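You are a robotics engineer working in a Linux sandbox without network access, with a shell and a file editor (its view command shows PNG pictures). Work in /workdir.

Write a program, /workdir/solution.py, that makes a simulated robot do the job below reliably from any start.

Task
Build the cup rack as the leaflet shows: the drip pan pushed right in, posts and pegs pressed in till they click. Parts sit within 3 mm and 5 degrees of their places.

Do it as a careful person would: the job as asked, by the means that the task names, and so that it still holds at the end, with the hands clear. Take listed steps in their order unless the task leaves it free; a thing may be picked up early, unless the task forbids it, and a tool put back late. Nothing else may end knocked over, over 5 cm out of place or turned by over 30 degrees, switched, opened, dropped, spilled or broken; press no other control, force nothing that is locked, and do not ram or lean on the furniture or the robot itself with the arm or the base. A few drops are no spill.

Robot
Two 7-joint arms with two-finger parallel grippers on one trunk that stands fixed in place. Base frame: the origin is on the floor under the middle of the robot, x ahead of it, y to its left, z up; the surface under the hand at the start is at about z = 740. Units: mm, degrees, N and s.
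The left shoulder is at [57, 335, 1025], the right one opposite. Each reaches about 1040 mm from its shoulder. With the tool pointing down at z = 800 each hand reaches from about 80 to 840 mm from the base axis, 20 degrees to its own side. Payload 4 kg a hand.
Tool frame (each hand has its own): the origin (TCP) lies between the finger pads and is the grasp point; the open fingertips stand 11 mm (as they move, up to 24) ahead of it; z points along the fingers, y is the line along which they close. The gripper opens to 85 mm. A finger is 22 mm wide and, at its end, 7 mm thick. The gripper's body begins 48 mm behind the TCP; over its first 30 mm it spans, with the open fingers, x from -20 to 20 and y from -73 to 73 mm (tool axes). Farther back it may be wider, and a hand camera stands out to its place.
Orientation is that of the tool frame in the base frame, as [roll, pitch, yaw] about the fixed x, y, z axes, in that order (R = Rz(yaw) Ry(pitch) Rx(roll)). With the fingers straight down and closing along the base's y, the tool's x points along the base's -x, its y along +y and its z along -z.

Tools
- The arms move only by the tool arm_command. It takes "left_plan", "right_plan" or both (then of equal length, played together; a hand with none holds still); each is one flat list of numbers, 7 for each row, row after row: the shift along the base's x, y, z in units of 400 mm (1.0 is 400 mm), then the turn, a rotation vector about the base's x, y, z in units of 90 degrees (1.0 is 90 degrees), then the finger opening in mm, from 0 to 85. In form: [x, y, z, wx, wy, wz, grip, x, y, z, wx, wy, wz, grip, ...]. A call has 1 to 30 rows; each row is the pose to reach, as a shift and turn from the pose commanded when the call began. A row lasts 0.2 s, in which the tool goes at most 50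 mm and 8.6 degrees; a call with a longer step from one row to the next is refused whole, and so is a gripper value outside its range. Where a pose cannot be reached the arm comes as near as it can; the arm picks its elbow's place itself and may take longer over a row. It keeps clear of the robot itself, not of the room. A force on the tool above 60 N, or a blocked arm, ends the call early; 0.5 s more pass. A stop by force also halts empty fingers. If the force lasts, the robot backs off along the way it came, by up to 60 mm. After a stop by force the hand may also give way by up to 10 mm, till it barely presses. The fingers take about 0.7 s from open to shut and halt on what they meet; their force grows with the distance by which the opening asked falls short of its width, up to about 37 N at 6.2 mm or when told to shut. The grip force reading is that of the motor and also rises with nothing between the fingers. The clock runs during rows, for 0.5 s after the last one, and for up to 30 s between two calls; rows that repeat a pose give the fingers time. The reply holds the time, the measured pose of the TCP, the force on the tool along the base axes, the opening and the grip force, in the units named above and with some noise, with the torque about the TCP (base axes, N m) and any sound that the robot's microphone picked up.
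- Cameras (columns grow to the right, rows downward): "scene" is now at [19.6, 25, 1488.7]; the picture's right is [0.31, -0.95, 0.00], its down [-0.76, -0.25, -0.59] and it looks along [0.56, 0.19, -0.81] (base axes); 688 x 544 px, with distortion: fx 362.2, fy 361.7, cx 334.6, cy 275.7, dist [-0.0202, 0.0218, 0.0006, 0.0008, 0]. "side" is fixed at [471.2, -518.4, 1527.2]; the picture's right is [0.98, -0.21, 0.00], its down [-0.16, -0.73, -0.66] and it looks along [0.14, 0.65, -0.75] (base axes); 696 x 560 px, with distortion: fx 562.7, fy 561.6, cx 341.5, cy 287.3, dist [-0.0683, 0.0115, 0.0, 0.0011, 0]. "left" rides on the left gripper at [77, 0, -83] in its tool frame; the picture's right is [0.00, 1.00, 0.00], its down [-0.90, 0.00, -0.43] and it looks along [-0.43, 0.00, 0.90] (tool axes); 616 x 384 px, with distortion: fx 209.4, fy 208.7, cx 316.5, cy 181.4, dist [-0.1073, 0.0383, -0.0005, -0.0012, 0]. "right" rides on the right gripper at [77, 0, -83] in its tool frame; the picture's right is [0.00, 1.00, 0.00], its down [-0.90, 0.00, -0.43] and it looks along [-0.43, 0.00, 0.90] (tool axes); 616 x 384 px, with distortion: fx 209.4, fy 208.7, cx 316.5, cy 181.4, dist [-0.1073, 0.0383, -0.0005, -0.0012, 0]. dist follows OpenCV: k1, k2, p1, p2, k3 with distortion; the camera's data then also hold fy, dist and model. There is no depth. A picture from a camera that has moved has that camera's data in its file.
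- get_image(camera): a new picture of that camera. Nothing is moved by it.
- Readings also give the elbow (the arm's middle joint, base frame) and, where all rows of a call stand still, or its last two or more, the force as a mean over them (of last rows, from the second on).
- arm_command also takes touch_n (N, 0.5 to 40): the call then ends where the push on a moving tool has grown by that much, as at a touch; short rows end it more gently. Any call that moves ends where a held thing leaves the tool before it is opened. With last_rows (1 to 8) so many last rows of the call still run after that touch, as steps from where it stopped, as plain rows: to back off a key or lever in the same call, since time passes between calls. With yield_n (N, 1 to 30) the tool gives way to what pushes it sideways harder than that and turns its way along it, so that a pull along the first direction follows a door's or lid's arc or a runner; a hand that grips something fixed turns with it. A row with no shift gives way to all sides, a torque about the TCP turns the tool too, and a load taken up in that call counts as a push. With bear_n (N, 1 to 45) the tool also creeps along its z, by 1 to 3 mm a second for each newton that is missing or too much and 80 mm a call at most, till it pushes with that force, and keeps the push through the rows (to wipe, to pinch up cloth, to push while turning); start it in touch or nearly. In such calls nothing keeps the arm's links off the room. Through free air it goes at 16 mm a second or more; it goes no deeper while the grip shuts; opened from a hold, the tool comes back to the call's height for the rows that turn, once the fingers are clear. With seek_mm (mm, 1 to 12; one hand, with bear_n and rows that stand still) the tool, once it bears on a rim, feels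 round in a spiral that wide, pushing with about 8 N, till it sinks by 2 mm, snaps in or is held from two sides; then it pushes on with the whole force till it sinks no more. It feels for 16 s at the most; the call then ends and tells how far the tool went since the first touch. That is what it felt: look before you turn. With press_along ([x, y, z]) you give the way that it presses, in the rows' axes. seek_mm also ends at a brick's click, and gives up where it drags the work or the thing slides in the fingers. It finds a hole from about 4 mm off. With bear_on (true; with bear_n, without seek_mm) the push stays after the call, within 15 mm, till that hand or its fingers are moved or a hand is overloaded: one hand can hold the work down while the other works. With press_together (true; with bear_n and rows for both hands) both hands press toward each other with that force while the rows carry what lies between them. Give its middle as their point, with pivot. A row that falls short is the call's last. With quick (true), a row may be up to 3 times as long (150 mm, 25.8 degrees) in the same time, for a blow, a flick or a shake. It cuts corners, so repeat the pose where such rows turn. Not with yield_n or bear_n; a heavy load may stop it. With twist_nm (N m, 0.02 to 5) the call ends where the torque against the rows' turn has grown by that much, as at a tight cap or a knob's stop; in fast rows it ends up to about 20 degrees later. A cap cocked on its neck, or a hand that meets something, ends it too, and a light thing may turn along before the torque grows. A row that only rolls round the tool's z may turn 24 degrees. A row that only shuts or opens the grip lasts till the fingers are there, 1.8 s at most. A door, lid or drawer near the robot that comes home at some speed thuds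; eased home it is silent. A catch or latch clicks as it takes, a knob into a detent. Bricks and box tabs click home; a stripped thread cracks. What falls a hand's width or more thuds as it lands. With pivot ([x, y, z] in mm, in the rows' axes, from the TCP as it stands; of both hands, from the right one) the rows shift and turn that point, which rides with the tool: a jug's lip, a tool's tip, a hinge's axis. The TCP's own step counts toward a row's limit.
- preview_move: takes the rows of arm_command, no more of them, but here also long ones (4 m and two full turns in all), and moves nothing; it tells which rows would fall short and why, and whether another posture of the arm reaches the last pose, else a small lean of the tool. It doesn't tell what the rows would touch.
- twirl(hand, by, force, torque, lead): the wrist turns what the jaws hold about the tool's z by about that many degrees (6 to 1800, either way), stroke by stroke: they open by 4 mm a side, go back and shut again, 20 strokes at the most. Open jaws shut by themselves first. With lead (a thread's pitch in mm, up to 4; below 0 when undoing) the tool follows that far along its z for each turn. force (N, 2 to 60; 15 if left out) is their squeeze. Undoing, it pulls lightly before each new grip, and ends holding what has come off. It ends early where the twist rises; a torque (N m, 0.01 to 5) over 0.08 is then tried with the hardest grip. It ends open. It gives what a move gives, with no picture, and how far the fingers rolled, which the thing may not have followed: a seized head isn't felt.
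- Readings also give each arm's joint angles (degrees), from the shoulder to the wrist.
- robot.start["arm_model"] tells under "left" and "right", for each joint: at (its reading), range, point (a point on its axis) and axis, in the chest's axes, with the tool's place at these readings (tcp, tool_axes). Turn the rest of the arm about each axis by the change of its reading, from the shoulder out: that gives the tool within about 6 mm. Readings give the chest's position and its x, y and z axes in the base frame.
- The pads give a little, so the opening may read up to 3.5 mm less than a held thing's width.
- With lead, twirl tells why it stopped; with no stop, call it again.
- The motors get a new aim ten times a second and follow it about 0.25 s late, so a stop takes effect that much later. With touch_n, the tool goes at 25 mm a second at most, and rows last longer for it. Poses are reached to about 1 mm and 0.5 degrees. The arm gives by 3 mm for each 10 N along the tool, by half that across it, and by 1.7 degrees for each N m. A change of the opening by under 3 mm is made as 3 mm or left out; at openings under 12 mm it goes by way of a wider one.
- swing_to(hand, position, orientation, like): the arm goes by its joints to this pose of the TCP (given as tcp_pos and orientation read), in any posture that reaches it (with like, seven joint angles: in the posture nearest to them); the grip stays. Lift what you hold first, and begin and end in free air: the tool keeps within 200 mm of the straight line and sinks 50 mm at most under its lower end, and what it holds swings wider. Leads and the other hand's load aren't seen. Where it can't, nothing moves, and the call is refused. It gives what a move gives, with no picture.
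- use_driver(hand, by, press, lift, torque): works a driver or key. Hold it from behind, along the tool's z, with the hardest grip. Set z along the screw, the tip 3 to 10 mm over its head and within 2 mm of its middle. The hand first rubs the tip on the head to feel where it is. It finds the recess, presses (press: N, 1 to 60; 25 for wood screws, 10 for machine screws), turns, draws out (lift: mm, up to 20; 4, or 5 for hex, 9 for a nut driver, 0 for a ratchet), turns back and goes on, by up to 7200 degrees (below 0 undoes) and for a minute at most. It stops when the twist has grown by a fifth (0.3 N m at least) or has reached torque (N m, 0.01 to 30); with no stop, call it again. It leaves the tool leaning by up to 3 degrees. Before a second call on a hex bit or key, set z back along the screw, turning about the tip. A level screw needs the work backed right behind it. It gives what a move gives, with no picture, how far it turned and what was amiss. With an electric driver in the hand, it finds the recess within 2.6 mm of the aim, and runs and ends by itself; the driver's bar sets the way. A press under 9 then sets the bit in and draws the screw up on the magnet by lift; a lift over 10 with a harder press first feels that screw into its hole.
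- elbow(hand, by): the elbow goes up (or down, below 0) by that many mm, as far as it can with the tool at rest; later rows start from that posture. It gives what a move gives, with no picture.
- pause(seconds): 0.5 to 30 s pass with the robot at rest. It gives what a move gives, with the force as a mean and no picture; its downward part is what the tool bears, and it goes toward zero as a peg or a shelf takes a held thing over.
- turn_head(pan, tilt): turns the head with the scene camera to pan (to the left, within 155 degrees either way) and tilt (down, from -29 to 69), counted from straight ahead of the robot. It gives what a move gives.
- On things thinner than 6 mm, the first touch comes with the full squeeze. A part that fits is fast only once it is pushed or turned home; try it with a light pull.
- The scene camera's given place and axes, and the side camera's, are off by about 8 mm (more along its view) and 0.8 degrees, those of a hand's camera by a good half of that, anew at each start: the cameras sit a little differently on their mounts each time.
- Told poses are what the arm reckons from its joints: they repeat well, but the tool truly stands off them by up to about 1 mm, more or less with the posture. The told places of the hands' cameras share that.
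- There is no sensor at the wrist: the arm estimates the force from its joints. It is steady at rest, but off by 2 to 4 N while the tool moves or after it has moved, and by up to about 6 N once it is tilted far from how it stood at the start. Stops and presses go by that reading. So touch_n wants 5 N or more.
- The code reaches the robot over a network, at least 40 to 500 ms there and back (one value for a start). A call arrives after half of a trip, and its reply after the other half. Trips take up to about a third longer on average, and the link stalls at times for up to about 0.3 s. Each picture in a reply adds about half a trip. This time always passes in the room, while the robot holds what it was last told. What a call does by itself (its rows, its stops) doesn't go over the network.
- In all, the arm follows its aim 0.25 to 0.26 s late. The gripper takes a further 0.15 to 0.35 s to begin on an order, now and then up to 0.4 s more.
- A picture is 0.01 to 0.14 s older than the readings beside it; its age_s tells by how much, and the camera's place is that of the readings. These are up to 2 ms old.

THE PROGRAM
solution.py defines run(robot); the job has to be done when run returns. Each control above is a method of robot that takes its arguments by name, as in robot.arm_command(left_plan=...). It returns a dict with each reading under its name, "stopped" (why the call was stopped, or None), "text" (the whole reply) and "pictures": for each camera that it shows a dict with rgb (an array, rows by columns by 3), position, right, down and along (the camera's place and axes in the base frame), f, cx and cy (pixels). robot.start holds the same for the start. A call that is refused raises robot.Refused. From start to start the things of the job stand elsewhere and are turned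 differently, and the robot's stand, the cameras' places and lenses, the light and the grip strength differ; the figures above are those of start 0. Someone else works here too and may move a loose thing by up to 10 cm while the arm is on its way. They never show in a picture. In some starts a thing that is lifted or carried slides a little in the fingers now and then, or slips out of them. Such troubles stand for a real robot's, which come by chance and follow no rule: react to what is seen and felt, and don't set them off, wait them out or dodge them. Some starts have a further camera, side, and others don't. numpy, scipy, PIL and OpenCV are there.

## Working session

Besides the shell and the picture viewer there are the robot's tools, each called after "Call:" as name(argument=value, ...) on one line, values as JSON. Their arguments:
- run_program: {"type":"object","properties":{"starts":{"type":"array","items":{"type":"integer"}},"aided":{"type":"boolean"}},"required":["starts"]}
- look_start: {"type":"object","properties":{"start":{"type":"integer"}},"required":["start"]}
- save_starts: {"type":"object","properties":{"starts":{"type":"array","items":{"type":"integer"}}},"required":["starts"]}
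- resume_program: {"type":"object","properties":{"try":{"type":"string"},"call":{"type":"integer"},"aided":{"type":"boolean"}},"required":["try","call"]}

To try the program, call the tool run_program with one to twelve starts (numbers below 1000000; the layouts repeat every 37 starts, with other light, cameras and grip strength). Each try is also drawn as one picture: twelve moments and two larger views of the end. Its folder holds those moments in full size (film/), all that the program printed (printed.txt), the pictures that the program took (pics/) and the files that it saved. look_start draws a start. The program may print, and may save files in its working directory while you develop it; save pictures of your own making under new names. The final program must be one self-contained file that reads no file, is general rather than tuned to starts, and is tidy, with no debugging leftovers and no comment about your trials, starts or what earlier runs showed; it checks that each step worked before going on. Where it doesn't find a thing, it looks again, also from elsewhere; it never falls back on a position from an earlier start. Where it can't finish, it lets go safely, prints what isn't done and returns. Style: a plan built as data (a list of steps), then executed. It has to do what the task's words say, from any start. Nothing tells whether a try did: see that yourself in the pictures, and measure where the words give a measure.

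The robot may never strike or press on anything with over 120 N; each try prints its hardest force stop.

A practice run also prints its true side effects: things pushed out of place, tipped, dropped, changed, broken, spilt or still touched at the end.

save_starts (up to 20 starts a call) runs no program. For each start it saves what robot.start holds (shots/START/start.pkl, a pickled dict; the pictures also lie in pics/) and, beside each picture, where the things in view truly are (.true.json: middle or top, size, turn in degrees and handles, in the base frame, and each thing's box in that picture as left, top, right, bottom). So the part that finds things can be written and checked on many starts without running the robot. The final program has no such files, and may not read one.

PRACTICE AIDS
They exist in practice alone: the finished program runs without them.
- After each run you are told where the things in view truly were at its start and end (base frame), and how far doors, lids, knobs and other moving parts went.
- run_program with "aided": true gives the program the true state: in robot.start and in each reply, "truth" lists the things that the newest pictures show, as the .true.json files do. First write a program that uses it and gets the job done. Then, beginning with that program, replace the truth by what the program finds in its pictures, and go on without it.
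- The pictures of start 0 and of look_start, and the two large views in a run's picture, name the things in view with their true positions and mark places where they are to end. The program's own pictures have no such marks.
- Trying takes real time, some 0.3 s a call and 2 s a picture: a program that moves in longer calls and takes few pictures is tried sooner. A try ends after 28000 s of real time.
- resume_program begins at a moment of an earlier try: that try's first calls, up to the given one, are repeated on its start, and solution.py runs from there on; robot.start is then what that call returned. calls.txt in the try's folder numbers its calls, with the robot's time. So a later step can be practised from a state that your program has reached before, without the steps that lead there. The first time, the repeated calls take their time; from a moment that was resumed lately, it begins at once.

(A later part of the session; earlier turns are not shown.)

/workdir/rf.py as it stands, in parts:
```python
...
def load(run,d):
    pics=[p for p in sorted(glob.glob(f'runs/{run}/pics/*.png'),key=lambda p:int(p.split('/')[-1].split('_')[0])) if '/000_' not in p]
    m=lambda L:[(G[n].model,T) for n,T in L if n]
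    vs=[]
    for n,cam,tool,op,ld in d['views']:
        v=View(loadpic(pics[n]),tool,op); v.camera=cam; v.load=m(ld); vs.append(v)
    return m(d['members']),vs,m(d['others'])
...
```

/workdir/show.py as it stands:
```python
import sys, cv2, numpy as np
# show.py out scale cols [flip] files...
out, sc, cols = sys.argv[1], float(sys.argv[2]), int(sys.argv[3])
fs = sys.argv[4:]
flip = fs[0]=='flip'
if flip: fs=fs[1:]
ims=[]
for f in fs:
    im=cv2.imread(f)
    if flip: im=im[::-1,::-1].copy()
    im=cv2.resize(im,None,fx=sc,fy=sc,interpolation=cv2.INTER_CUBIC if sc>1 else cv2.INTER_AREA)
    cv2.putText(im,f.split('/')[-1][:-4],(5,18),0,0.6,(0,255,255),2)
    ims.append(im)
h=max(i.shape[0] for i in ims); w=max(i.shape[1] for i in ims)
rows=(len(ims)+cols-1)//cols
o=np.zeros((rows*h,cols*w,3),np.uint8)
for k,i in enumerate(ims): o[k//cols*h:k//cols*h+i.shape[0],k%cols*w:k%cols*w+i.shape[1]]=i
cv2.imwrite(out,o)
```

```bash
cd /workdir && grep -v "vantage\|travel" runs/010_start2/log.txt | sed -n '/leg upper/,$p' | grep -v "^ \|^Trace" | cut -c1-200; grep -h "truth\|seated\|DROP\|SETB" runs/010_start5/log.txt | grep -v "rack base" | cut -c1-200
```

```text
#223 426s leg upper tier 0.00 left [0.0 0.0 29.3] 0.00 0
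#226 436s locate upper tier 0.81 [0.3 -0.8 -0.0 -0.0 0.0 -0.0]
#228 440s lower [-0.3 0.1 0.1] [0.9 0.2 2.1]
#229 441s grip 19.20 [1.0 -0.4 2.3] 23.50
#231 443s hold upper tier 0.75 [0.1 0.3 0.0 -0.2 -0.3 -0.2] 0.77 [0.0 0.6 0.3 -0.1 -0.2 -0.2] 19.20
#233 448s hold upper tier 0.73 [-0.2 0.1 0.0 0.0 0.0 0.0] 0.75 [-0.3 0.3 0.2 0.1 0.1 0.0] 19.20
#233 448s locate base 0.75 [-1.1 1.1 -0.0 0.0 -0.0 -0.1]
#234 451s lower [-0.7 -0.2 0.1] [0.7 -1.1 2.3]
#235 451s hold upper tier 0.74 [-0.0 0.1 0.0 0.0 0.0 0.0] 0.75 [-0.1 0.2 0.2 0.1 0.1 0.0] 19.20
#235 451s locate base 0.72 [-0.1 0.2 0.0 -0.0 -0.0 -0.0]
#237 455s lower [0.7 -0.2 -0.4] [2.0 -1.7 0.6]
#238 458s press 0.26 [0.6 -0.0 -0.3] [0.4 0.5 9.5] None
#241 461s seated 0.76 [-0.3 0.0 0.4 -0.1 0.2 -0.0]
#241 461s    truth cup rack base [0.2 -0.8 28.0] 0.36 0 [740.0, 796.0]
#241 461s    truth upper tier [0.2 -0.8 153.0] 0.36 0 [881.0, 905.0]
#241 461s leg peg 0.00 right [0.0 0.0 62.5] 0.00 0
#244 472s locate peg 0.64 [0.4 -0.8 -0.0 -0.0 0.0 0.0]
#246 476s lower [-0.2 0.5 1.1] [0.8 -2.1 0.1]
#247 478s grip 12.80 [0.8 -2.1 0.2] 22.40
#249 479s hold peg 0.53 [-0.0 0.2 -0.0 -0.1 -2.4 -0.0] 0.59 [-1.2 0.2 0.9 -0.6 -1.5 -0.0] 12.80
#250 483s   ! None {'right hand out of reach, approached as far as the arm can': 'row 10 (row 10: joint 1 at its end (1 is at the shoulder); short by 14.0 mm and 4.0 degrees)'}
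#251 484s   ! None {'right hand out of reach, approached as far as the arm can': 'row 2 (row 2: joint 1 at its end (1 is at the shoulder); short by 25.0 mm and 0.0 degrees)'}
#252 484s REFUSED swing_to it found no way there; nothing moved
#253 484s REFUSED swing_to it found no way there; nothing moved
#253 484s SETBACK the right hand does not get to its place
#255 490s   ! stopped in row 7 (right hand): touch 
#255 490s lower [-0.3 -1.0 -12.9] [0.0 1.6 1.1]
#280 528s check base 0.68 [-0.2 0.0 0.1 -0.0 0.0 -0.0]
#280 528s check carrying bar 0.75 [0.2 -0.3 -0.0 -0.0 -0.0 0.1]
#280 528s check carrying bar 0.75 [0.2 -0.0 -0.0 -0.0 -0.0 0.1]
#280 528s check post block 0.78 [0.4 1.1 0.0 0.0 0.0 0.0]
#280 528s check divider block 0.81 [-1.0 1.5 -0.0 -0.0 0.0 0.1]
#280 528s check peg 0.68 [0.7 -0.2 0.0 0.0 -0.0 0.4]
#280 528s check peg 0.34 [-2.7 3.7 0.0 0.0 -0.0 0.0]
#280 528s check peg 0.68 [0.6 0.5 0.0 -0.0 0.0 0.0]
#280 528s found peg [560.0 -141.3 749.7] -166.31 [1.0 -0.0 -0.1]
#280 528s leg peg 18.30 left [20.7 0.0 58.0] 33.00 2
#285 550s locate peg 0.66 [0.6 -0.3 -0.0 -0.0 0.0 0.0]
#287 554s lower [-0.8 0.0 -0.1] [0.0 1.4 1.8]
#288 556s grip 12.80 [-1.1 3.3 1.4] 22.20
#290 557s hold peg 0.34 [0.0 0.2 0.0 -0.1 1.0 0.1] 0.55 [3.2 0.3 -0.3 -0.6 -7.1 0.3] 12.80
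#293 566s hold peg 0.57 [0.0 -0.0 0.0 0.0 -0.1 -0.0] 0.59 [1.5 0.0 -0.9 0.1 -2.3 -0.1] 12.80
#293 566s locate upper tier 0.66 [0.7 -0.6 0.0 -0.0 0.0 0.1]
#293 566s   own 0.69 [-0.1 -0.1 0.0 -0.3 0.4 -0.3]
#294 569s lower [0.5 0.4 1.1] [-1.0 5.5 -0.5]
#295 569s hold peg 0.56 [0.0 -0.0 0.0 0.0 -0.4 -0.0] 0.57 [0.6 0.0 -0.3 0.0 -1.4 -0.1] 12.80
#295 569s locate upper tier 0.67 [-0.2 -0.3 0.0 -0.0 -0.0 -0.1]
#295 569s   own 0.66 [-0.0 0.2 0.0 0.2 -0.3 0.0]
#297 573s   ! stopped in row 4 (left hand): touch 
#297 573s lower [-0.5 -0.1 -11.5] [0.7 2.8 0.1]
#298 590s   ! None {'the left tool went since the first touch': [-2.9, 0.9, -4.1]}
#298 590s press 7.31 [2.3 -0.6 -7.3] [3.1 -2.3 7.3] None
#300 593s lower [0.0 -0.4 0.7] [-0.3 4.6 -2.1]
#301 593s hold peg 0.35 [-0.0 0.1 -0.0 -0.1 -1.3 0.0] 0.42 [-1.9 0.2 0.5 -0.4 0.9 0.3] 12.80
#301 593s locate upper tier 0.67 [0.4 0.2 0.0 -0.0 0.0 0.1]
#301 593s   own 0.65 [0.2 0.1 0.0 0.0 0.0 -0.0]
#303 596s   ! stopped in row 4 (left hand): touch 
#303 596s lower [-0.8 1.3 -7.7] [2.4 1.5 -0.5]
#304 611s   ! stopped in row 3 (left hand): it sank and bears again, or is held from two sides; the commanded pose is now the measured one {'the left tool went since the first touch': [-3.3, 2.4, -15.
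#304 611s press -8.37 [2.8 -1.4 8.4] [0.8 5.6 -1.3] None
#307 614s seated 0.29 [1.3 -0.7 -0.0 0.3 0.0 0.0]
#307 614s    truth cup rack base [-0.5 -0.1 28.0] 0.31 0 [740.0, 796.0]
#307 614s leg peg 15.15 left [19.3 0.0 64.6] 47.00 2
#309 620s locate peg 0.66 [1.0 -8.5 0.0 -0.0 0.0 -7.3]
#311 622s locate peg 0.67 [-0.1 0.0 0.0 -0.0 0.0 -0.4]
#313 626s lower [-0.3 -0.6 0.6] [-0.2 -1.6 0.1]
#314 628s grip 12.80 [0.4 -1.6 0.2] 23.00
#316 629s hold peg 0.34 [-0.0 0.0 -0.0 -0.0 -1.0 0.0] 0.47 [-2.6 0.2 -0.0 -0.6 3.2 0.3] 12.80
#318 636s hold peg 0.43 [-0.0 0.0 0.0 0.0 -0.2 -0.0] 0.44 [-2.8 -0.1 0.9 0.1 4.2 -0.1] 12.80
#318 636s locate upper tier 0.62 [0.1 -0.4 0.1 0.0 0.0 -0.1]
#318 636s   own 0.64 [0.1 -0.2 0.0 -0.2 0.3 -0.2]
#319 638s lower [-0.5 -0.0 -0.5] [-0.9 3.6 0.6]
#320 638s hold peg 0.42 [0.0 -0.0 0.0 0.0 0.2 -0.0] 0.45 [-2.5 -0.1 1.1 0.1 4.0 0.0] 12.80
#320 638s locate upper tier 0.56 [-0.2 0.2 0.0 0.0 0.0 -0.0]
#320 638s   own 0.56 [-0.1 0.2 0.0 -0.1 0.2 -0.3]
#322 642s lower [-0.0 -0.5 0.2] [2.0 3.8 1.0]
#323 644s press -7.15 [0.8 0.7 7.1] [-1.9 3.0 24.1] None
#326 648s seated 0.30 [-0.3 -0.4 0.0 -0.1 0.1 -0.0]
#326 648s    truth cup rack base [-0.4 0.0 28.0] 0.37 0 [740.0, 796.0]
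#326 648s    truth cup peg [2.5 6.1 167.0] 148.37 90 [897.0, 918.0]
#326 648s leg peg 31.20 left [20.7 0.0 58.0] 33.00 2
#328 654s locate peg 0.68 [1.3 -0.3 0.0 -0.0 0.0 0.1]
#330 658s lower [0.1 -0.5 0.5] [0.4 -0.3 3.5]
#331 659s grip 13.20 [0.4 -0.9 3.8] 22.70
#333 661s hold peg 0.45 [-0.0 0.2 -0.0 -0.1 -1.5 0.1] 0.70 [-3.9 0.5 5.4 -0.7 5.2 0.4] 13.20
#335 667s hold peg 0.62 [-0.0 -0.0 0.0 0.0 -0.3 0.0] 0.62 [-0.9 -0.0 1.1 0.0 0.1 0.0] 12.80
#335 667s locate upper tier 0.41 [-2.8 0.9 0.0 -0.0 0.0 0.5]
#335 667s   own 0.27 [0.1 -0.3 0.0 -1.0 0.8 0.3]
#336 669s lower [0.3 0.3 0.1] [1.8 3.3 -1.2]
#337 669s hold peg 0.63 [-0.0 -0.0 0.0 0.0 -0.9 -0.0] 0.66 [-1.1 -0.0 1.4 0.1 -0.0 -0.0] 12.80
#337 669s locate upper tier 0.27 [-1.2 -1.3 0.0 -0.0 0.0 1.0]
#337 669s SETBACK the upper tier is not where it was
#339 677s lower [-0.6 0.4 0.8] [-0.2 -1.2 0.7]
#364 715s check base 0.40 [-2.3 -1.2 0.0 -0.0 0.0 -0.5]
#364 715s check carrying bar 0.76 [-0.1 0.3 -0.0 -0.0 -0.0 0.1]
#364 715s check carrying bar 0.75 [0.0 0.1 -0.0 -0.0 -0.0 0.0]
#364 715s check post block 0.81 [-0.0 0.1 0.0 0.0 0.0 0.0]
#364 715s check divider block 0.64 [0.0 0.1 -0.0 -0.0 0.0 0.1]
#364 715s check peg 0.60 [-2.2 0.5 0.0 -0.0 0.0 -0.1]
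#364 715s Traceback (most recent call last):
IndexError: list index out of range

#364 715s end 708.55
#61 110s SETBACK the base is not where it was
#108 184s seated 0.47 [-0.1 -3.8 -0.0 -3.2 -0.5 -0.2]
#108 184s    truth drip pan [0.1 -8.6 19.0] 0.37 0 [744.0, 774.0]
#126 218s seated 0.72 [1.4 0.2 -0.0 -1.1 -0.3 0.1]
#126 218s    truth saucer comb [1.5 -0.3 51.0] 0.01 0 [768.0, 814.0]
#146 256s seated 0.75 [-1.2 -0.1 -0.1 -0.1 1.5 0.0]
#146 256s    truth chopstick holder [118.1 0.6 45.0] 0.07 2 [744.0, 826.0]
#164 296s seated 0.75 [0.0 -0.4 -0.0 0.3 0.0 -0.2]
#164 296s    truth divider [122.9 -0.9 54.0] -179.93 2 [749.0, 840.0]
#181 324s seated 0.78 [-0.1 -0.2 0.0 -0.7 -0.1 -0.0]
#181 324s    truth rack post [106.9 58.8 108.0] -179.63 0 [776.0, 920.0]
#198 349s seated 0.73 [-0.6 1.2 0.0 -0.9 0.0 -0.0]
#198 349s    truth rack post [106.6 58.2 108.0] 179.33 0 [776.0, 920.0]
#198 349s    truth rack post [-109.8 59.7 108.0] 179.33 0 [776.0, 920.0]
#215 375s seated 0.78 [-0.2 -0.4 0.0 -0.6 0.2 -0.0]
#215 375s    truth rack post [106.8 58.3 108.0] 179.81 0 [776.0, 920.0]
#215 375s    truth rack post [-109.0 57.2 108.0] 179.81 0 [776.0, 920.0]
#215 375s    truth rack post [106.9 -58.2 108.0] -179.19 0 [776.0, 920.0]
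#232 401s seated 0.74 [-0.3 0.0 0.0 0.0 -0.2 -0.0]
#232 401s    truth rack post [108.2 58.0 108.0] 179.54 0 [776.0, 920.0]
#232 401s    truth rack post [-107.7 57.9 108.0] 179.54 0 [776.0, 920.0]
#232 401s    truth rack post [107.8 -58.5 108.0] -179.46 0 [776.0, 920.0]
#232 401s    truth rack post [-108.1 -58.6 108.0] 150.54 0 [776.0, 920.0]
#252 441s seated 0.64 [-0.7 -0.4 0.3 0.2 -0.0 -0.2]
#252 441s    truth upper tier [-1.0 -0.8 153.0] 0.24 0 [881.0, 905.0]
#271 474s seated 0.62 [0.3 0.9 -0.0 -0.4 0.6 -0.0]
#271 474s    truth cup peg [61.8 0.5 179.0] -17.61 0 [887.0, 951.0]
#289 526s seated 0.49 [-0.5 0.7 0.0 0.2 -0.5 0.0]
#289 526s    truth cup peg [-0.9 1.8 179.0] 80.60 1 [887.0, 951.0]
#289 526s    truth cup peg [58.4 1.8 179.0] -18.40 0 [887.0, 951.0]
#289 526s SETBACK there is no way to bring the peg to its place
#312 553s SETBACK there is no way to bring the peg to its place
#334 584s SETBACK there is no way to bring the peg to its place
```

```bash
cd /workdir && grep "travel" runs/010_start2/log.txt | cut -c1-130 | tail -32; sed -n '/leg peg/,$p' runs/010_start5/log.txt | grep -v "vantage\|travel\|check\|truth"| cut -c1-170 | head -36; python3 -c "
import pickle
s=pickle.load(open('shots/0/start.pkl','rb')); print(s['arm_model']['left']['range'],s['arm_model']['right']['range'])"; python3 rf.py 010_start2 285,290,295,309,316,320 420
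```

```text
#106 213s travel right [330.0 -620.0 1080.0] 0 (0.73 0.57) [-25.8 11.9 27.4 87.8 -5.8 81.6 143.1]
#107 218s travel left [708.9 521.0 842.4] 0 (0.64 0.16) [-13.2 61.4 10.7 42.4 -9.6 76.6 14.8]
#114 230s travel left [339.7 30.4 868.4] 48.90 (0.93 0.24) [35.4 28.0 -16.4 107.6 11.2 46.4 32.9]
#123 246s travel left [330.0 620.0 1080.0] 0 (0.41 0.22) [-31.5 11.7 19.9 87.5 -3.9 81.5 141.4]
#124 252s travel right [746.7 -266.7 884.3] 7.53 (2.05 0.29) [8.7 62.9 15.0 31.4 -13.1 86.4 86.9]
#131 265s travel right [462.0 -13.6 881.3] 127.21 (1.12 0.47) [34.5 36.3 -6.2 87.7 5.0 55.6 137.0]
#140 279s travel right [397.4 136.1 902.3] 0 (1.03 0.27) [64.0 43.6 19.8 70.4 -14.4 68.5 34.5]
#147 291s travel right [471.6 29.8 954.1] 41.26 (0.89 0.39) [59.6 41.1 38.9 70.9 -26.7 78.9 -21.1]
#156 309s travel right [609.6 -63.9 935.5] 7.21 (0.56 0.10) [41.3 49.0 37.2 57.8 -27.6 80.8 -10.1]
#163 321s travel right [447.0 85.4 958.5] 52.67 (0.59 0.45) [56.2 40.0 18.2 65.8 -11.5 76.6 49.9]
#173 340s travel right [609.5 -125.7 935.5] 25.02 (0.85 0.18) [37.6 45.7 37.5 64.8 -26.5 77.6 -3.4]
#180 352s travel right [231.6 87.7 958.5] 49.33 (0.35 0.32) [77.6 24.3 14.8 92.8 -7.0 64.2 28.4]
#190 370s travel right [609.3 -185.3 935.5] 19.31 (0.75 0.50) [33.1 43.2 37.7 69.9 -26.1 75.4 3.5]
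#197 382s travel right [448.3 -28.7 960.2] 52.02 (0.54 0.25) [47.2 29.6 15.5 83.9 -8.4 68.5 59.2]
#207 400s travel right [609.6 -245.4 935.5] 21.76 (0.81 0.38) [28.1 41.7 37.8 73.0 -25.4 73.6 9.4]
#214 412s travel right [229.7 -25.2 958.5] 8.97 (0.33 0.32) [69.5 11.8 10.7 110.9 -2.8 58.2 31.3]
#224 431s travel right [330.0 -620.0 1080.0] 15.08 (0.62 0.37) [78.4 -26.5 100.1 88.7 26.3 86.8 110.9]
#225 436s travel left [471.9 494.7 829.3] 0 (0.61 0.21) [-2.5 36.0 28.8 105.1 -23.5 45.0 40.7]
#232 448s travel left [340.4 30.6 979.9] 33.80 (0.40 0.21) [48.2 17.1 2.1 99.0 -0.9 63.4 45.6]
#242 467s travel left [330.0 620.0 1080.0] 0 (0.64 0.33) [-11.5 14.0 46.5 87.9 -10.0 82.7 148.6]
#243 472s travel right [563.4 -154.2 872.5] 0 (0.85 0.39) [172.3 -46.3 135.4 84.4 34.5 63.2 -37.3]
#250 483s travel right [398.7 30.4 994.0] 66.96 (83.37 26.53) [175.2 -47.9 96.4 81.0 47.8 89.3 -12.2]
#254 488s travel right [563.8 -154.9 848.5] 3.10 (1.42 0.09) [163.1 -58.3 112.3 89.0 58.0 70.2 -54.7]
#282 541s travel right [330.0 -620.0 1080.0] 0 (0.52 0.28) [89.0 -60.1 58.9 88.5 56.8 117.3 75.5]
#284 550s travel left [499.0 -187.0 827.3] 27.84 (1.27 0.30) [26.2 56.4 -20.1 70.8 -20.6 43.6 82.6]
#292 566s travel left [408.0 46.3 991.9] 94.00 (0.64 0.09) [27.4 36.3 29.4 94.4 -57.5 94.9 -38.5]
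#308 620s travel left [496.4 -156.8 825.5] 64.54 (0.42 0.41) [92.4 65.9 50.2 77.3 3.1 40.4 -84.8]
#310 622s travel left [495.9 -157.1 825.5] 0 (0.47 0.37) [93.4 63.5 49.7 84.2 5.0 30.6 -81.7]
#317 636s travel left [350.5 49.4 994.2] 115.61 (0.65 0.53) [31.0 27.7 28.5 105.9 -54.0 86.7 -38.6]
#327 654s travel left [457.2 -96.5 827.3] 107.67 (0.68 0.28) [75.2 67.2 42.0 51.6 -8.6 84.2 -112.7]
#334 667s travel left [295.2 56.9 988.6] 162.06 (1.19 0.46) [25.8 34.1 28.9 116.5 -59.6 95.8 -20.8]
#338 675s travel left [458.7 -95.8 810.0] 155.17 (0.69 0.31) [74.3 66.8 42.4 54.2 -12.7 80.8 -111.5]
#252 441s leg peg 15.09 right [19.3 0.0 64.6] 47.00 11
#255 449s locate peg 0.69 [1.7 0.5 -0.0 0.0 0.0 -0.3]
#257 452s lower [-0.1 -0.7 0.0] [-0.2 0.1 0.5]
#258 454s grip 12.80 [-0.2 0.0 1.0] 40.90
#260 455s hold peg 0.70 [-0.0 -0.0 -0.0 0.0 -3.2 -0.0] 0.76 [-3.7 0.0 3.3 0.1 0.5 -0.1] 12.80
#263 464s hold peg 0.61 [0.0 -0.0 0.0 0.0 -0.1 -0.0] 0.65 [-3.2 0.1 3.1 0.0 3.4 -0.2] 12.80
#263 464s locate upper tier 0.74 [-1.8 0.7 0.0 -0.0 -0.0 -0.1]
#263 464s   own 0.79 [-0.2 0.1 0.0 0.3 0.0 -0.0]
#264 466s lower [0.1 0.5 0.4] [1.3 0.3 1.4]
#265 466s hold peg 0.63 [0.0 -0.0 0.0 0.0 -0.1 -0.0] 0.68 [-2.9 0.0 3.2 0.1 2.7 -0.1] 12.80
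#265 466s locate upper tier 0.68 [0.0 -0.1 0.1 -0.0 -0.0 -0.1]
#265 466s   own 0.73 [-0.1 -0.0 0.0 -0.1 -0.2 0.1]
#267 469s   ! stopped in row 4 (right hand): touch 
#267 469s lower [-0.2 -0.2 -4.6] [-0.8 0.1 0.4]
#268 471s   ! None {'heard': 'snap'}
#268 471s press -1.72 [-1.0 -0.0 1.7] [-2.2 -3.2 25.2] snap
#271 474s seated 0.62 [0.3 0.9 -0.0 -0.4 0.6 -0.0]
#271 474s leg peg 18.02 left [20.7 0.0 58.0] 33.00 3
#274 488s locate peg 0.64 [1.0 -1.5 0.0 -0.0 -0.0 -0.0]
#276 492s lower [-0.1 -0.5 0.5] [-1.0 0.6 1.0]
#277 493s grip 12.80 [-1.3 0.5 1.4] 40.90
#279 494s hold peg 0.43 [0.0 -0.1 0.0 0.0 -1.3 -0.0] 0.60 [-4.9 -0.2 4.5 0.2 1.4 -0.0] 12.80
#281 501s hold peg 0.59 [-0.0 0.0 0.0 -0.0 -0.5 0.0] 0.61 [-0.9 0.0 1.6 -0.0 -0.3 0.0] 12.80
#281 501s locate upper tier 0.50 [1.2 -1.4 0.0 0.0 0.0 -0.0]
#281 501s   own 0.52 [-0.1 -0.2 0.0 -0.2 0.0 0.1]
#282 503s lower [-0.1 0.4 -0.1] [-3.7 1.6 1.2]
#283 503s hold peg 0.61 [-0.0 0.0 0.0 -0.0 -0.2 0.0] 0.64 [-0.7 -0.0 1.8 -0.0 -0.5 0.1] 12.80
#283 503s locate upper tier 0.56 [0.1 -0.4 0.0 -0.0 0.0 -0.2]
#283 503s   own 0.59 [-0.2 0.2 0.0 0.2 0.0 0.3]
#285 505s   ! stopped in row 3 (left hand): touch 
#285 505s lower [-0.3 0.1 -13.7] [-3.3 2.1 2.8]
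#286 523s   ! stopped in row 3 (left hand): it sank and bears again, or is held from two sides; the commanded pose is now the measured one {'the left tool went since the 
#286 523s press -5.92 [3.1 2.8 5.9] [-3.3 2.7 4.1] snap
#289 526s seated 0.49 [-0.5 0.7 0.0 0.2 -0.5 0.0]
#289 526s leg peg 1000.00 right [0.0 0.0 62.5] 93.00 0
#289 526s SETBACK there is no way to bring the peg to its place
[[-175.0, 175.0], [-126.0, 126.0], [-175.0, 175.0], [2.0, 145.0], [-175.0, 175.0], [-117.0, 117.0], [-175.0, 175.0]] [[-175.0, 175.0], [-126.0, 126.0], [-175.0, 175.0], [2.0, 145.0], [-175.0, 175.0], [-117.0, 117.0], [-175.0, 175.0]]
```

View /workdir/v/a.png

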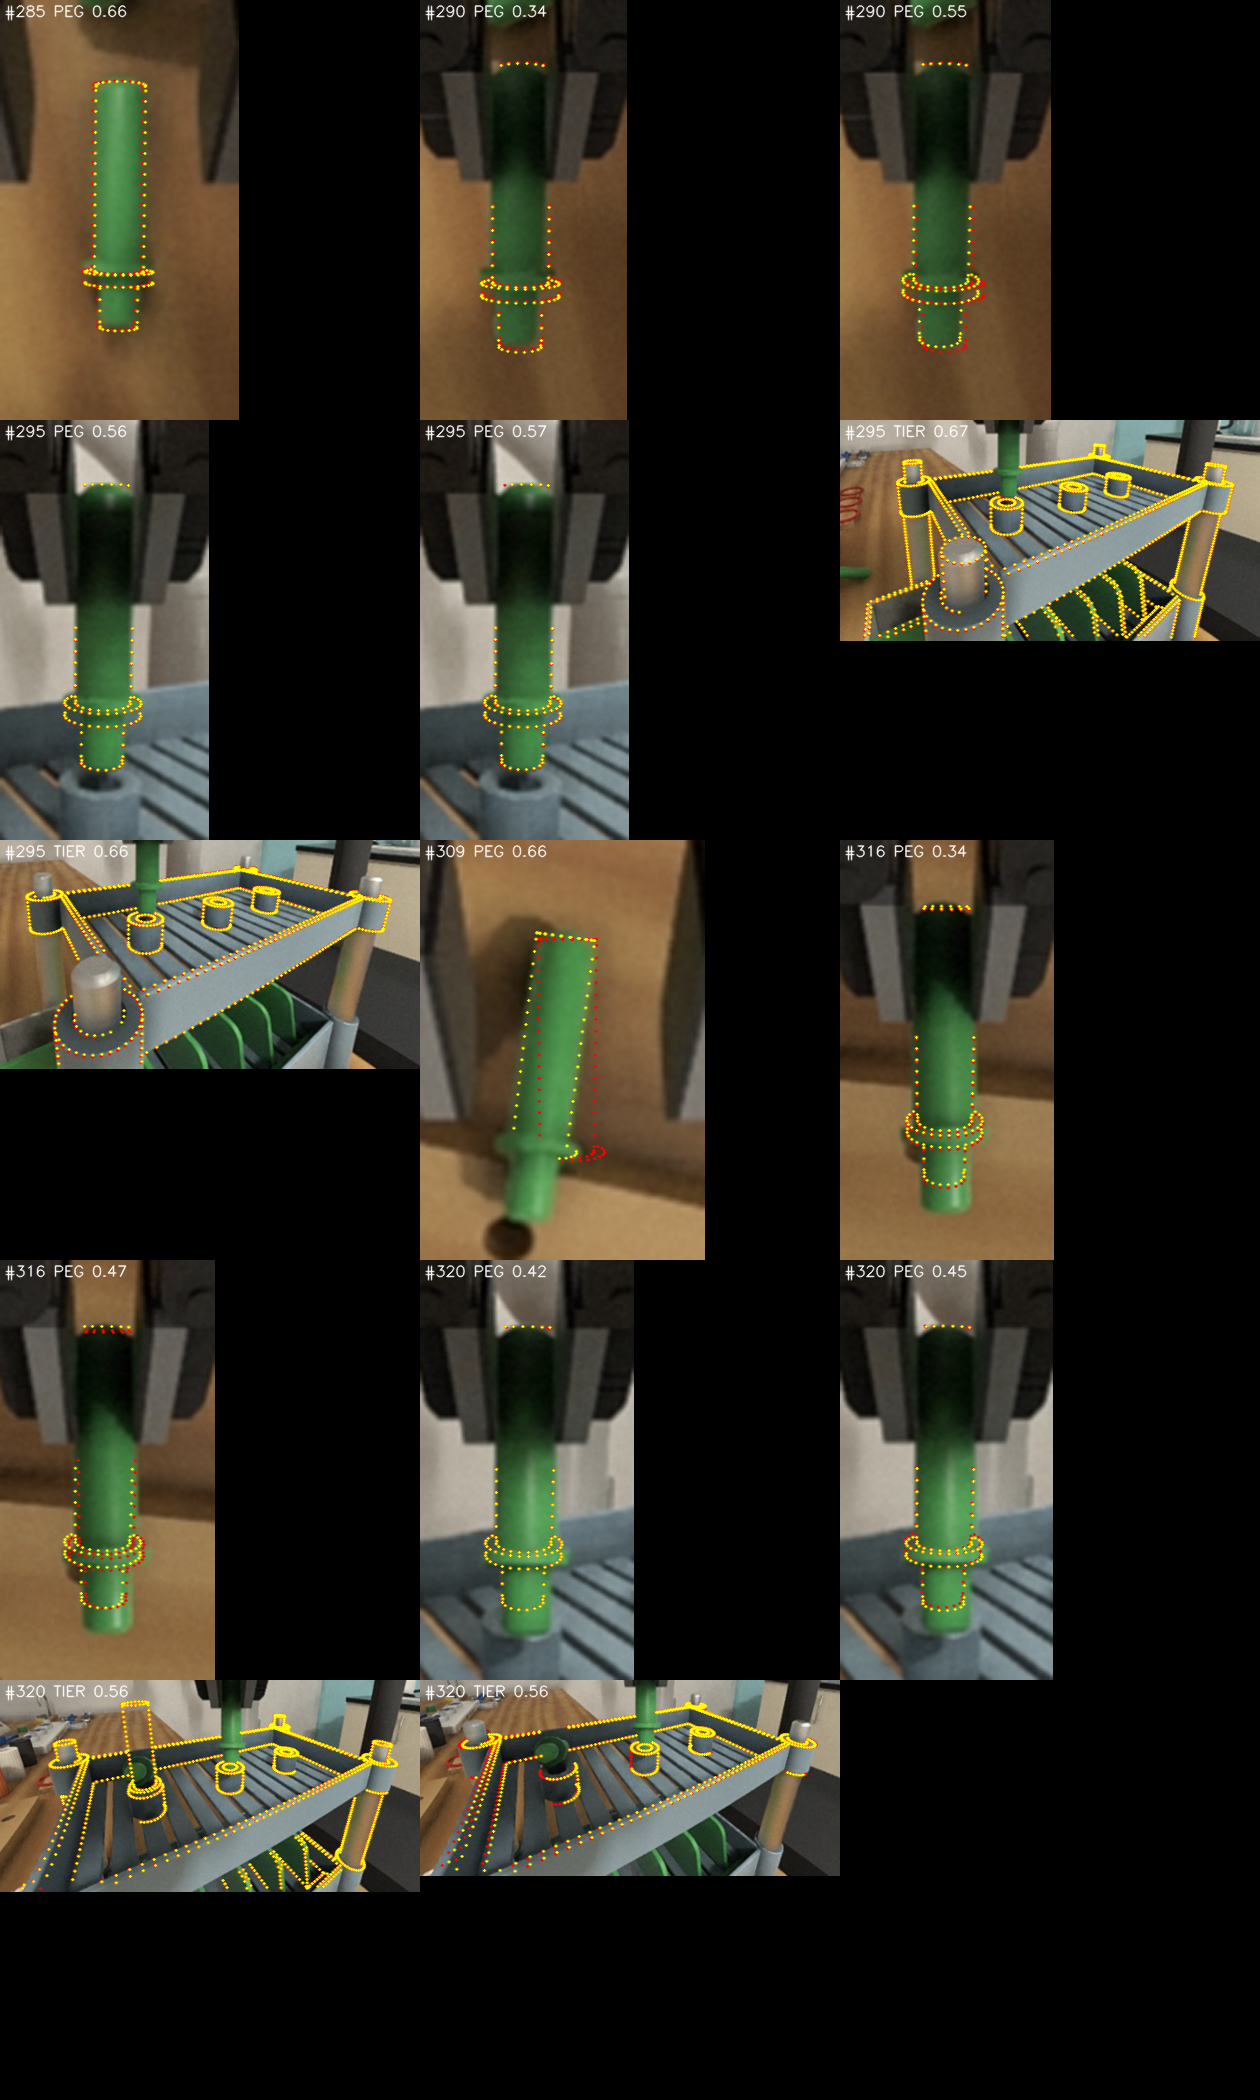

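```bash
cd /workdir && grep -B7 -A1 "DROP" runs/010_start*/log.txt | cut -c6-210; grep -B8 -A20 -m1 "SETBACK" runs/010_start5/log.txt | grep -v "check"| cut -c1-200;  grep -m3 "check base\|found" runs/010_start5/log.txt; grep -A8 "leg drip" runs/010_start5/log.txt | tail -9 | cut -c1-150; grep "press" runs/010_start5/log.txt | head -1
```

```text
010_start0/log.txt-#40 71s locate drip pan 0.71 [1.0 2.2 -0.0 -0.0 -0.0 0.4]
010_start0/log.txt-#42 74s lower [0.4 0.3 0.5] [-1.2 -1.6 2.0]
010_start0/log.txt-#43 76s grip 40.00 [-0.5 -0.2 2.1] 36.50
010_start0/log.txt-#45 77s hold drip pan 0.54 [-0.0 -0.0 0.0 0.0 -0.8 -0.0] 0.60 [-0.9 -0.1 1.3 -0.0 -1.0 -0.0] 40.00
010_start0/log.txt-#45 77s vantage [0.0 80.9 0.0 13.9 1.3 97.5 60.0 0.0 0.0 0.0 0.0 0.0 165.8 439.7 497.6]
010_start0/log.txt-#46 79s   ! stopped in row 4 (right hand): the held thing left the tool; the commanded pose is now the measured one 
010_start0/log.txt-#46 79s travel right [367.7 168.5 854.2] 126.56 (379.25 60.21) [19.5 54.4 -13.6 42.4 11.1 83.7 151.6]
010_start0/log.txt:#46 79s DROP drip pan [724.7 -64.5 899.2] [724.5 -65.2 740.0]
010_start0/log.txt-#46 79s SETBACK the drip pan has slipped out of the fingers
#54 100s locate drip pan 0.61 [-1.3 1.0 -0.0 0.0 -0.0 0.1]
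#56 104s lower [-0.0 0.1 0.2] [-1.6 -0.5 -1.5]
#57 105s grip 40.00 [-1.4 -0.4 -1.8] 40.40
#59 106s hold drip pan 0.68 [0.1 -0.0 0.0 0.1 -0.2 -0.0] 0.71 [0.1 -0.0 0.6 0.2 -0.4 -0.0] 40.00
#59 106s vantage [79.1 130.7 157.8 107.9 162.4 78.8 162.2 388.6 577.2 553.5 0.0 0.0 0.0 128.7 137.8]
#60 110s travel left [385.9 27.0 856.3] 24.51 (0.84 0.25) [31.4 40.3 -34.3 97.1 39.9 63.7 36.5]
#61 110s hold drip pan 0.64 [-0.1 0.0 -0.0 0.0 0.9 -0.0] 0.66 [-0.7 0.0 0.5 0.0 0.9 -0.0] 40.00
#61 110s locate base 0.29 [1.9 -3.0 -0.0 -0.0 -0.0 0.0]
#61 110s SETBACK the base is not where it was
#62 113s travel left [560.6 180.9 810.0] 24.71 (0.90 0.18) [12.6 50.7 -23.4 80.7 36.2 65.2 40.8]
#63 115s lower [-0.0 -0.1 -0.0] [-1.5 0.0 0.0]
#87 141s found base [337.0 153.4 740.0] -32.31 [0.0 0.0 1.0]
#21 18s found upper tier [513.7 517.1 740.0] 117.09 [0.0 0.0 1.0]
#21 18s found base [517.4 165.5 740.0] -175.51 [0.0 0.0 1.0]
#21 18s found saucer comb [882.7 390.0 740.0] 175.65 [0.0 0.0 1.0]
#87 141s leg drip pan 8.81 left [-0.0 -70.7 34.0] 16.00 0
#89 151s travel right [330.0 -620.0 1080.0] 0 (0.28 0.10) [-28.4 11.8 23.8 87.7 -4.8 81.5 142.4]
#91 158s travel left [560.8 180.6 834.0] 0 (0.39 0.45) [10.3 49.2 -27.3 80.0 37.1 68.5 40.9]
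#92 158s locate drip pan 0.64 [-0.8 0.9 -0.0 0.0 -0.0 0.3]
#94 162s lower [0.7 -0.7 0.6] [-1.2 0.0 -1.0]
#95 163s grip 40.00 [-0.9 0.4 1.8] 40.90
#97 164s hold drip pan 0.65 [0.3 0.1 0.0 -0.1 -0.6 -0.0] 0.72 [0.7 -0.1 0.4 -0.3 -0.9 -0.1] 40.00
#97 164s vantage [78.1 131.8 156.9 421.5 0.0 78.5 154.3 341.1 574.4 467.4 0.0 0.0 0.0 129.0 134.4]
#98 168s travel left [335.6 85.4 856.4] 32.34 (1.20 0.35) [26.0 33.8 -39.5 112.6 41.9 57.2 31.8]
#105 182s press -5.24 [-3.4 -4.1 0.1] [-2.2 -3.0 -1.2] None
```

```bash
cd /workdir && sed -n '/site/,/#61/p' runs/010_start5/log.txt | grep -v "vantage\|hold" | cut -c1-150; ls runs/010_start5/pics/*.png | sed -n '19,30p' | tr '\n' ' '; python3 show.py v/a.png 0.7 3 flip $(ls runs/010_start5/pics/*.png | sed -n '22,30p')
```

```text
#21 18s site [380.0 100.0] -30.00 0.00 left
#23 37s travel right [330.0 -620.0 1080.0] 0 (0.36 0.41) [-46.7 11.8 0.5 86.9 0.0 81.4 136.8]
#25 47s travel left [516.9 112.2 853.3] 0 (0.70 0.20) [1.6 45.2 -40.9 88.8 32.8 58.6 124.0]
#26 47s locate base 0.73 [0.3 0.5 0.0 -0.0 -0.0 0.0]
#28 50s lower [0.3 -0.3 0.7] [-1.6 0.2 0.3]
#29 51s grip 2.90 [-1.3 -0.7 0.1] 36.10
#32 56s travel left [351.6 50.7 821.2] 15.95 (1.06 0.34) [12.8 41.2 -47.2 111.4 42.7 46.8 125.6]
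#34 58s   ! stopped in row 7 (left hand): touch 
#34 58s lower [-0.8 0.4 -3.0] [-2.4 -1.1 -3.4]
#37 60s locate base 0.76 [1.1 -1.0 0.0 -0.0 -0.0 -0.3]
#37 60s leg drip pan 49.85 right [-85.3 -1.1 30.4] 16.00 None
#38 68s travel left [330.0 620.0 1080.0] 0 (0.37 0.17) [-66.8 13.3 -25.2 86.5 5.7 81.4 131.3]
#39 74s travel right [723.1 -79.7 830.4] 36.43 (0.69 0.22) [29.0 55.5 12.9 60.8 -5.6 49.6 -19.8]
#40 74s locate drip pan 0.83 [0.4 -0.5 -0.0 0.0 -0.0 0.2]
#42 77s lower [0.0 -0.4 0.2] [-0.3 -0.7 2.8]
#43 78s grip 2.90 [0.2 0.3 2.6] 36.10
#46 84s travel right [474.5 250.5 800.5] 88.81 (0.83 0.20) [45.7 61.5 -13.5 53.4 4.7 54.8 36.2]
#48 86s   ! stopped in row 7 (right hand): touch 
#48 86s lower [-0.7 -0.2 -4.3] [-0.2 0.0 1.1]
#51 89s locate drip pan 0.81 [1.4 0.6 -0.0 -0.0 0.0 0.3]
#51 89s leg drip pan 6.85 left [-0.0 -70.7 34.0] 16.00 0
#52 95s travel right [330.0 -620.0 1080.0] 0 (0.70 0.14) [-40.9 11.5 8.0 87.3 -1.6 81.2 138.9]
#53 100s travel left [561.8 179.9 834.0] 0 (0.73 0.28) [11.7 48.9 -25.0 79.7 35.5 67.8 42.2]
#54 100s locate drip pan 0.61 [-1.3 1.0 -0.0 0.0 -0.0 0.1]
#56 104s lower [-0.0 0.1 0.2] [-1.6 -0.5 -1.5]
#57 105s grip 40.00 [-1.4 -0.4 -1.8] 40.40
#60 110s travel left [385.9 27.0 856.3] 24.51 (0.84 0.25) [31.4 40.3 -34.3 97.1 39.9 63.7 36.5]
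runs/010_start5/pics/031_left.png runs/010_start5/pics/037_left.png runs/010_start5/pics/040_left.png runs/010_start5/pics/045_left.png runs/010_start5/pics/050_right.png runs/010_start5/pics/056_right.png runs/010_start5/pics/058_right.png runs/010_start5/pics/063_right.png runs/010_start5/pics/067_left.png runs/010_start5/pics/073_left.png runs/010_start5/pics/076_left.png runs/010_start5/pics/085_left.png 
```

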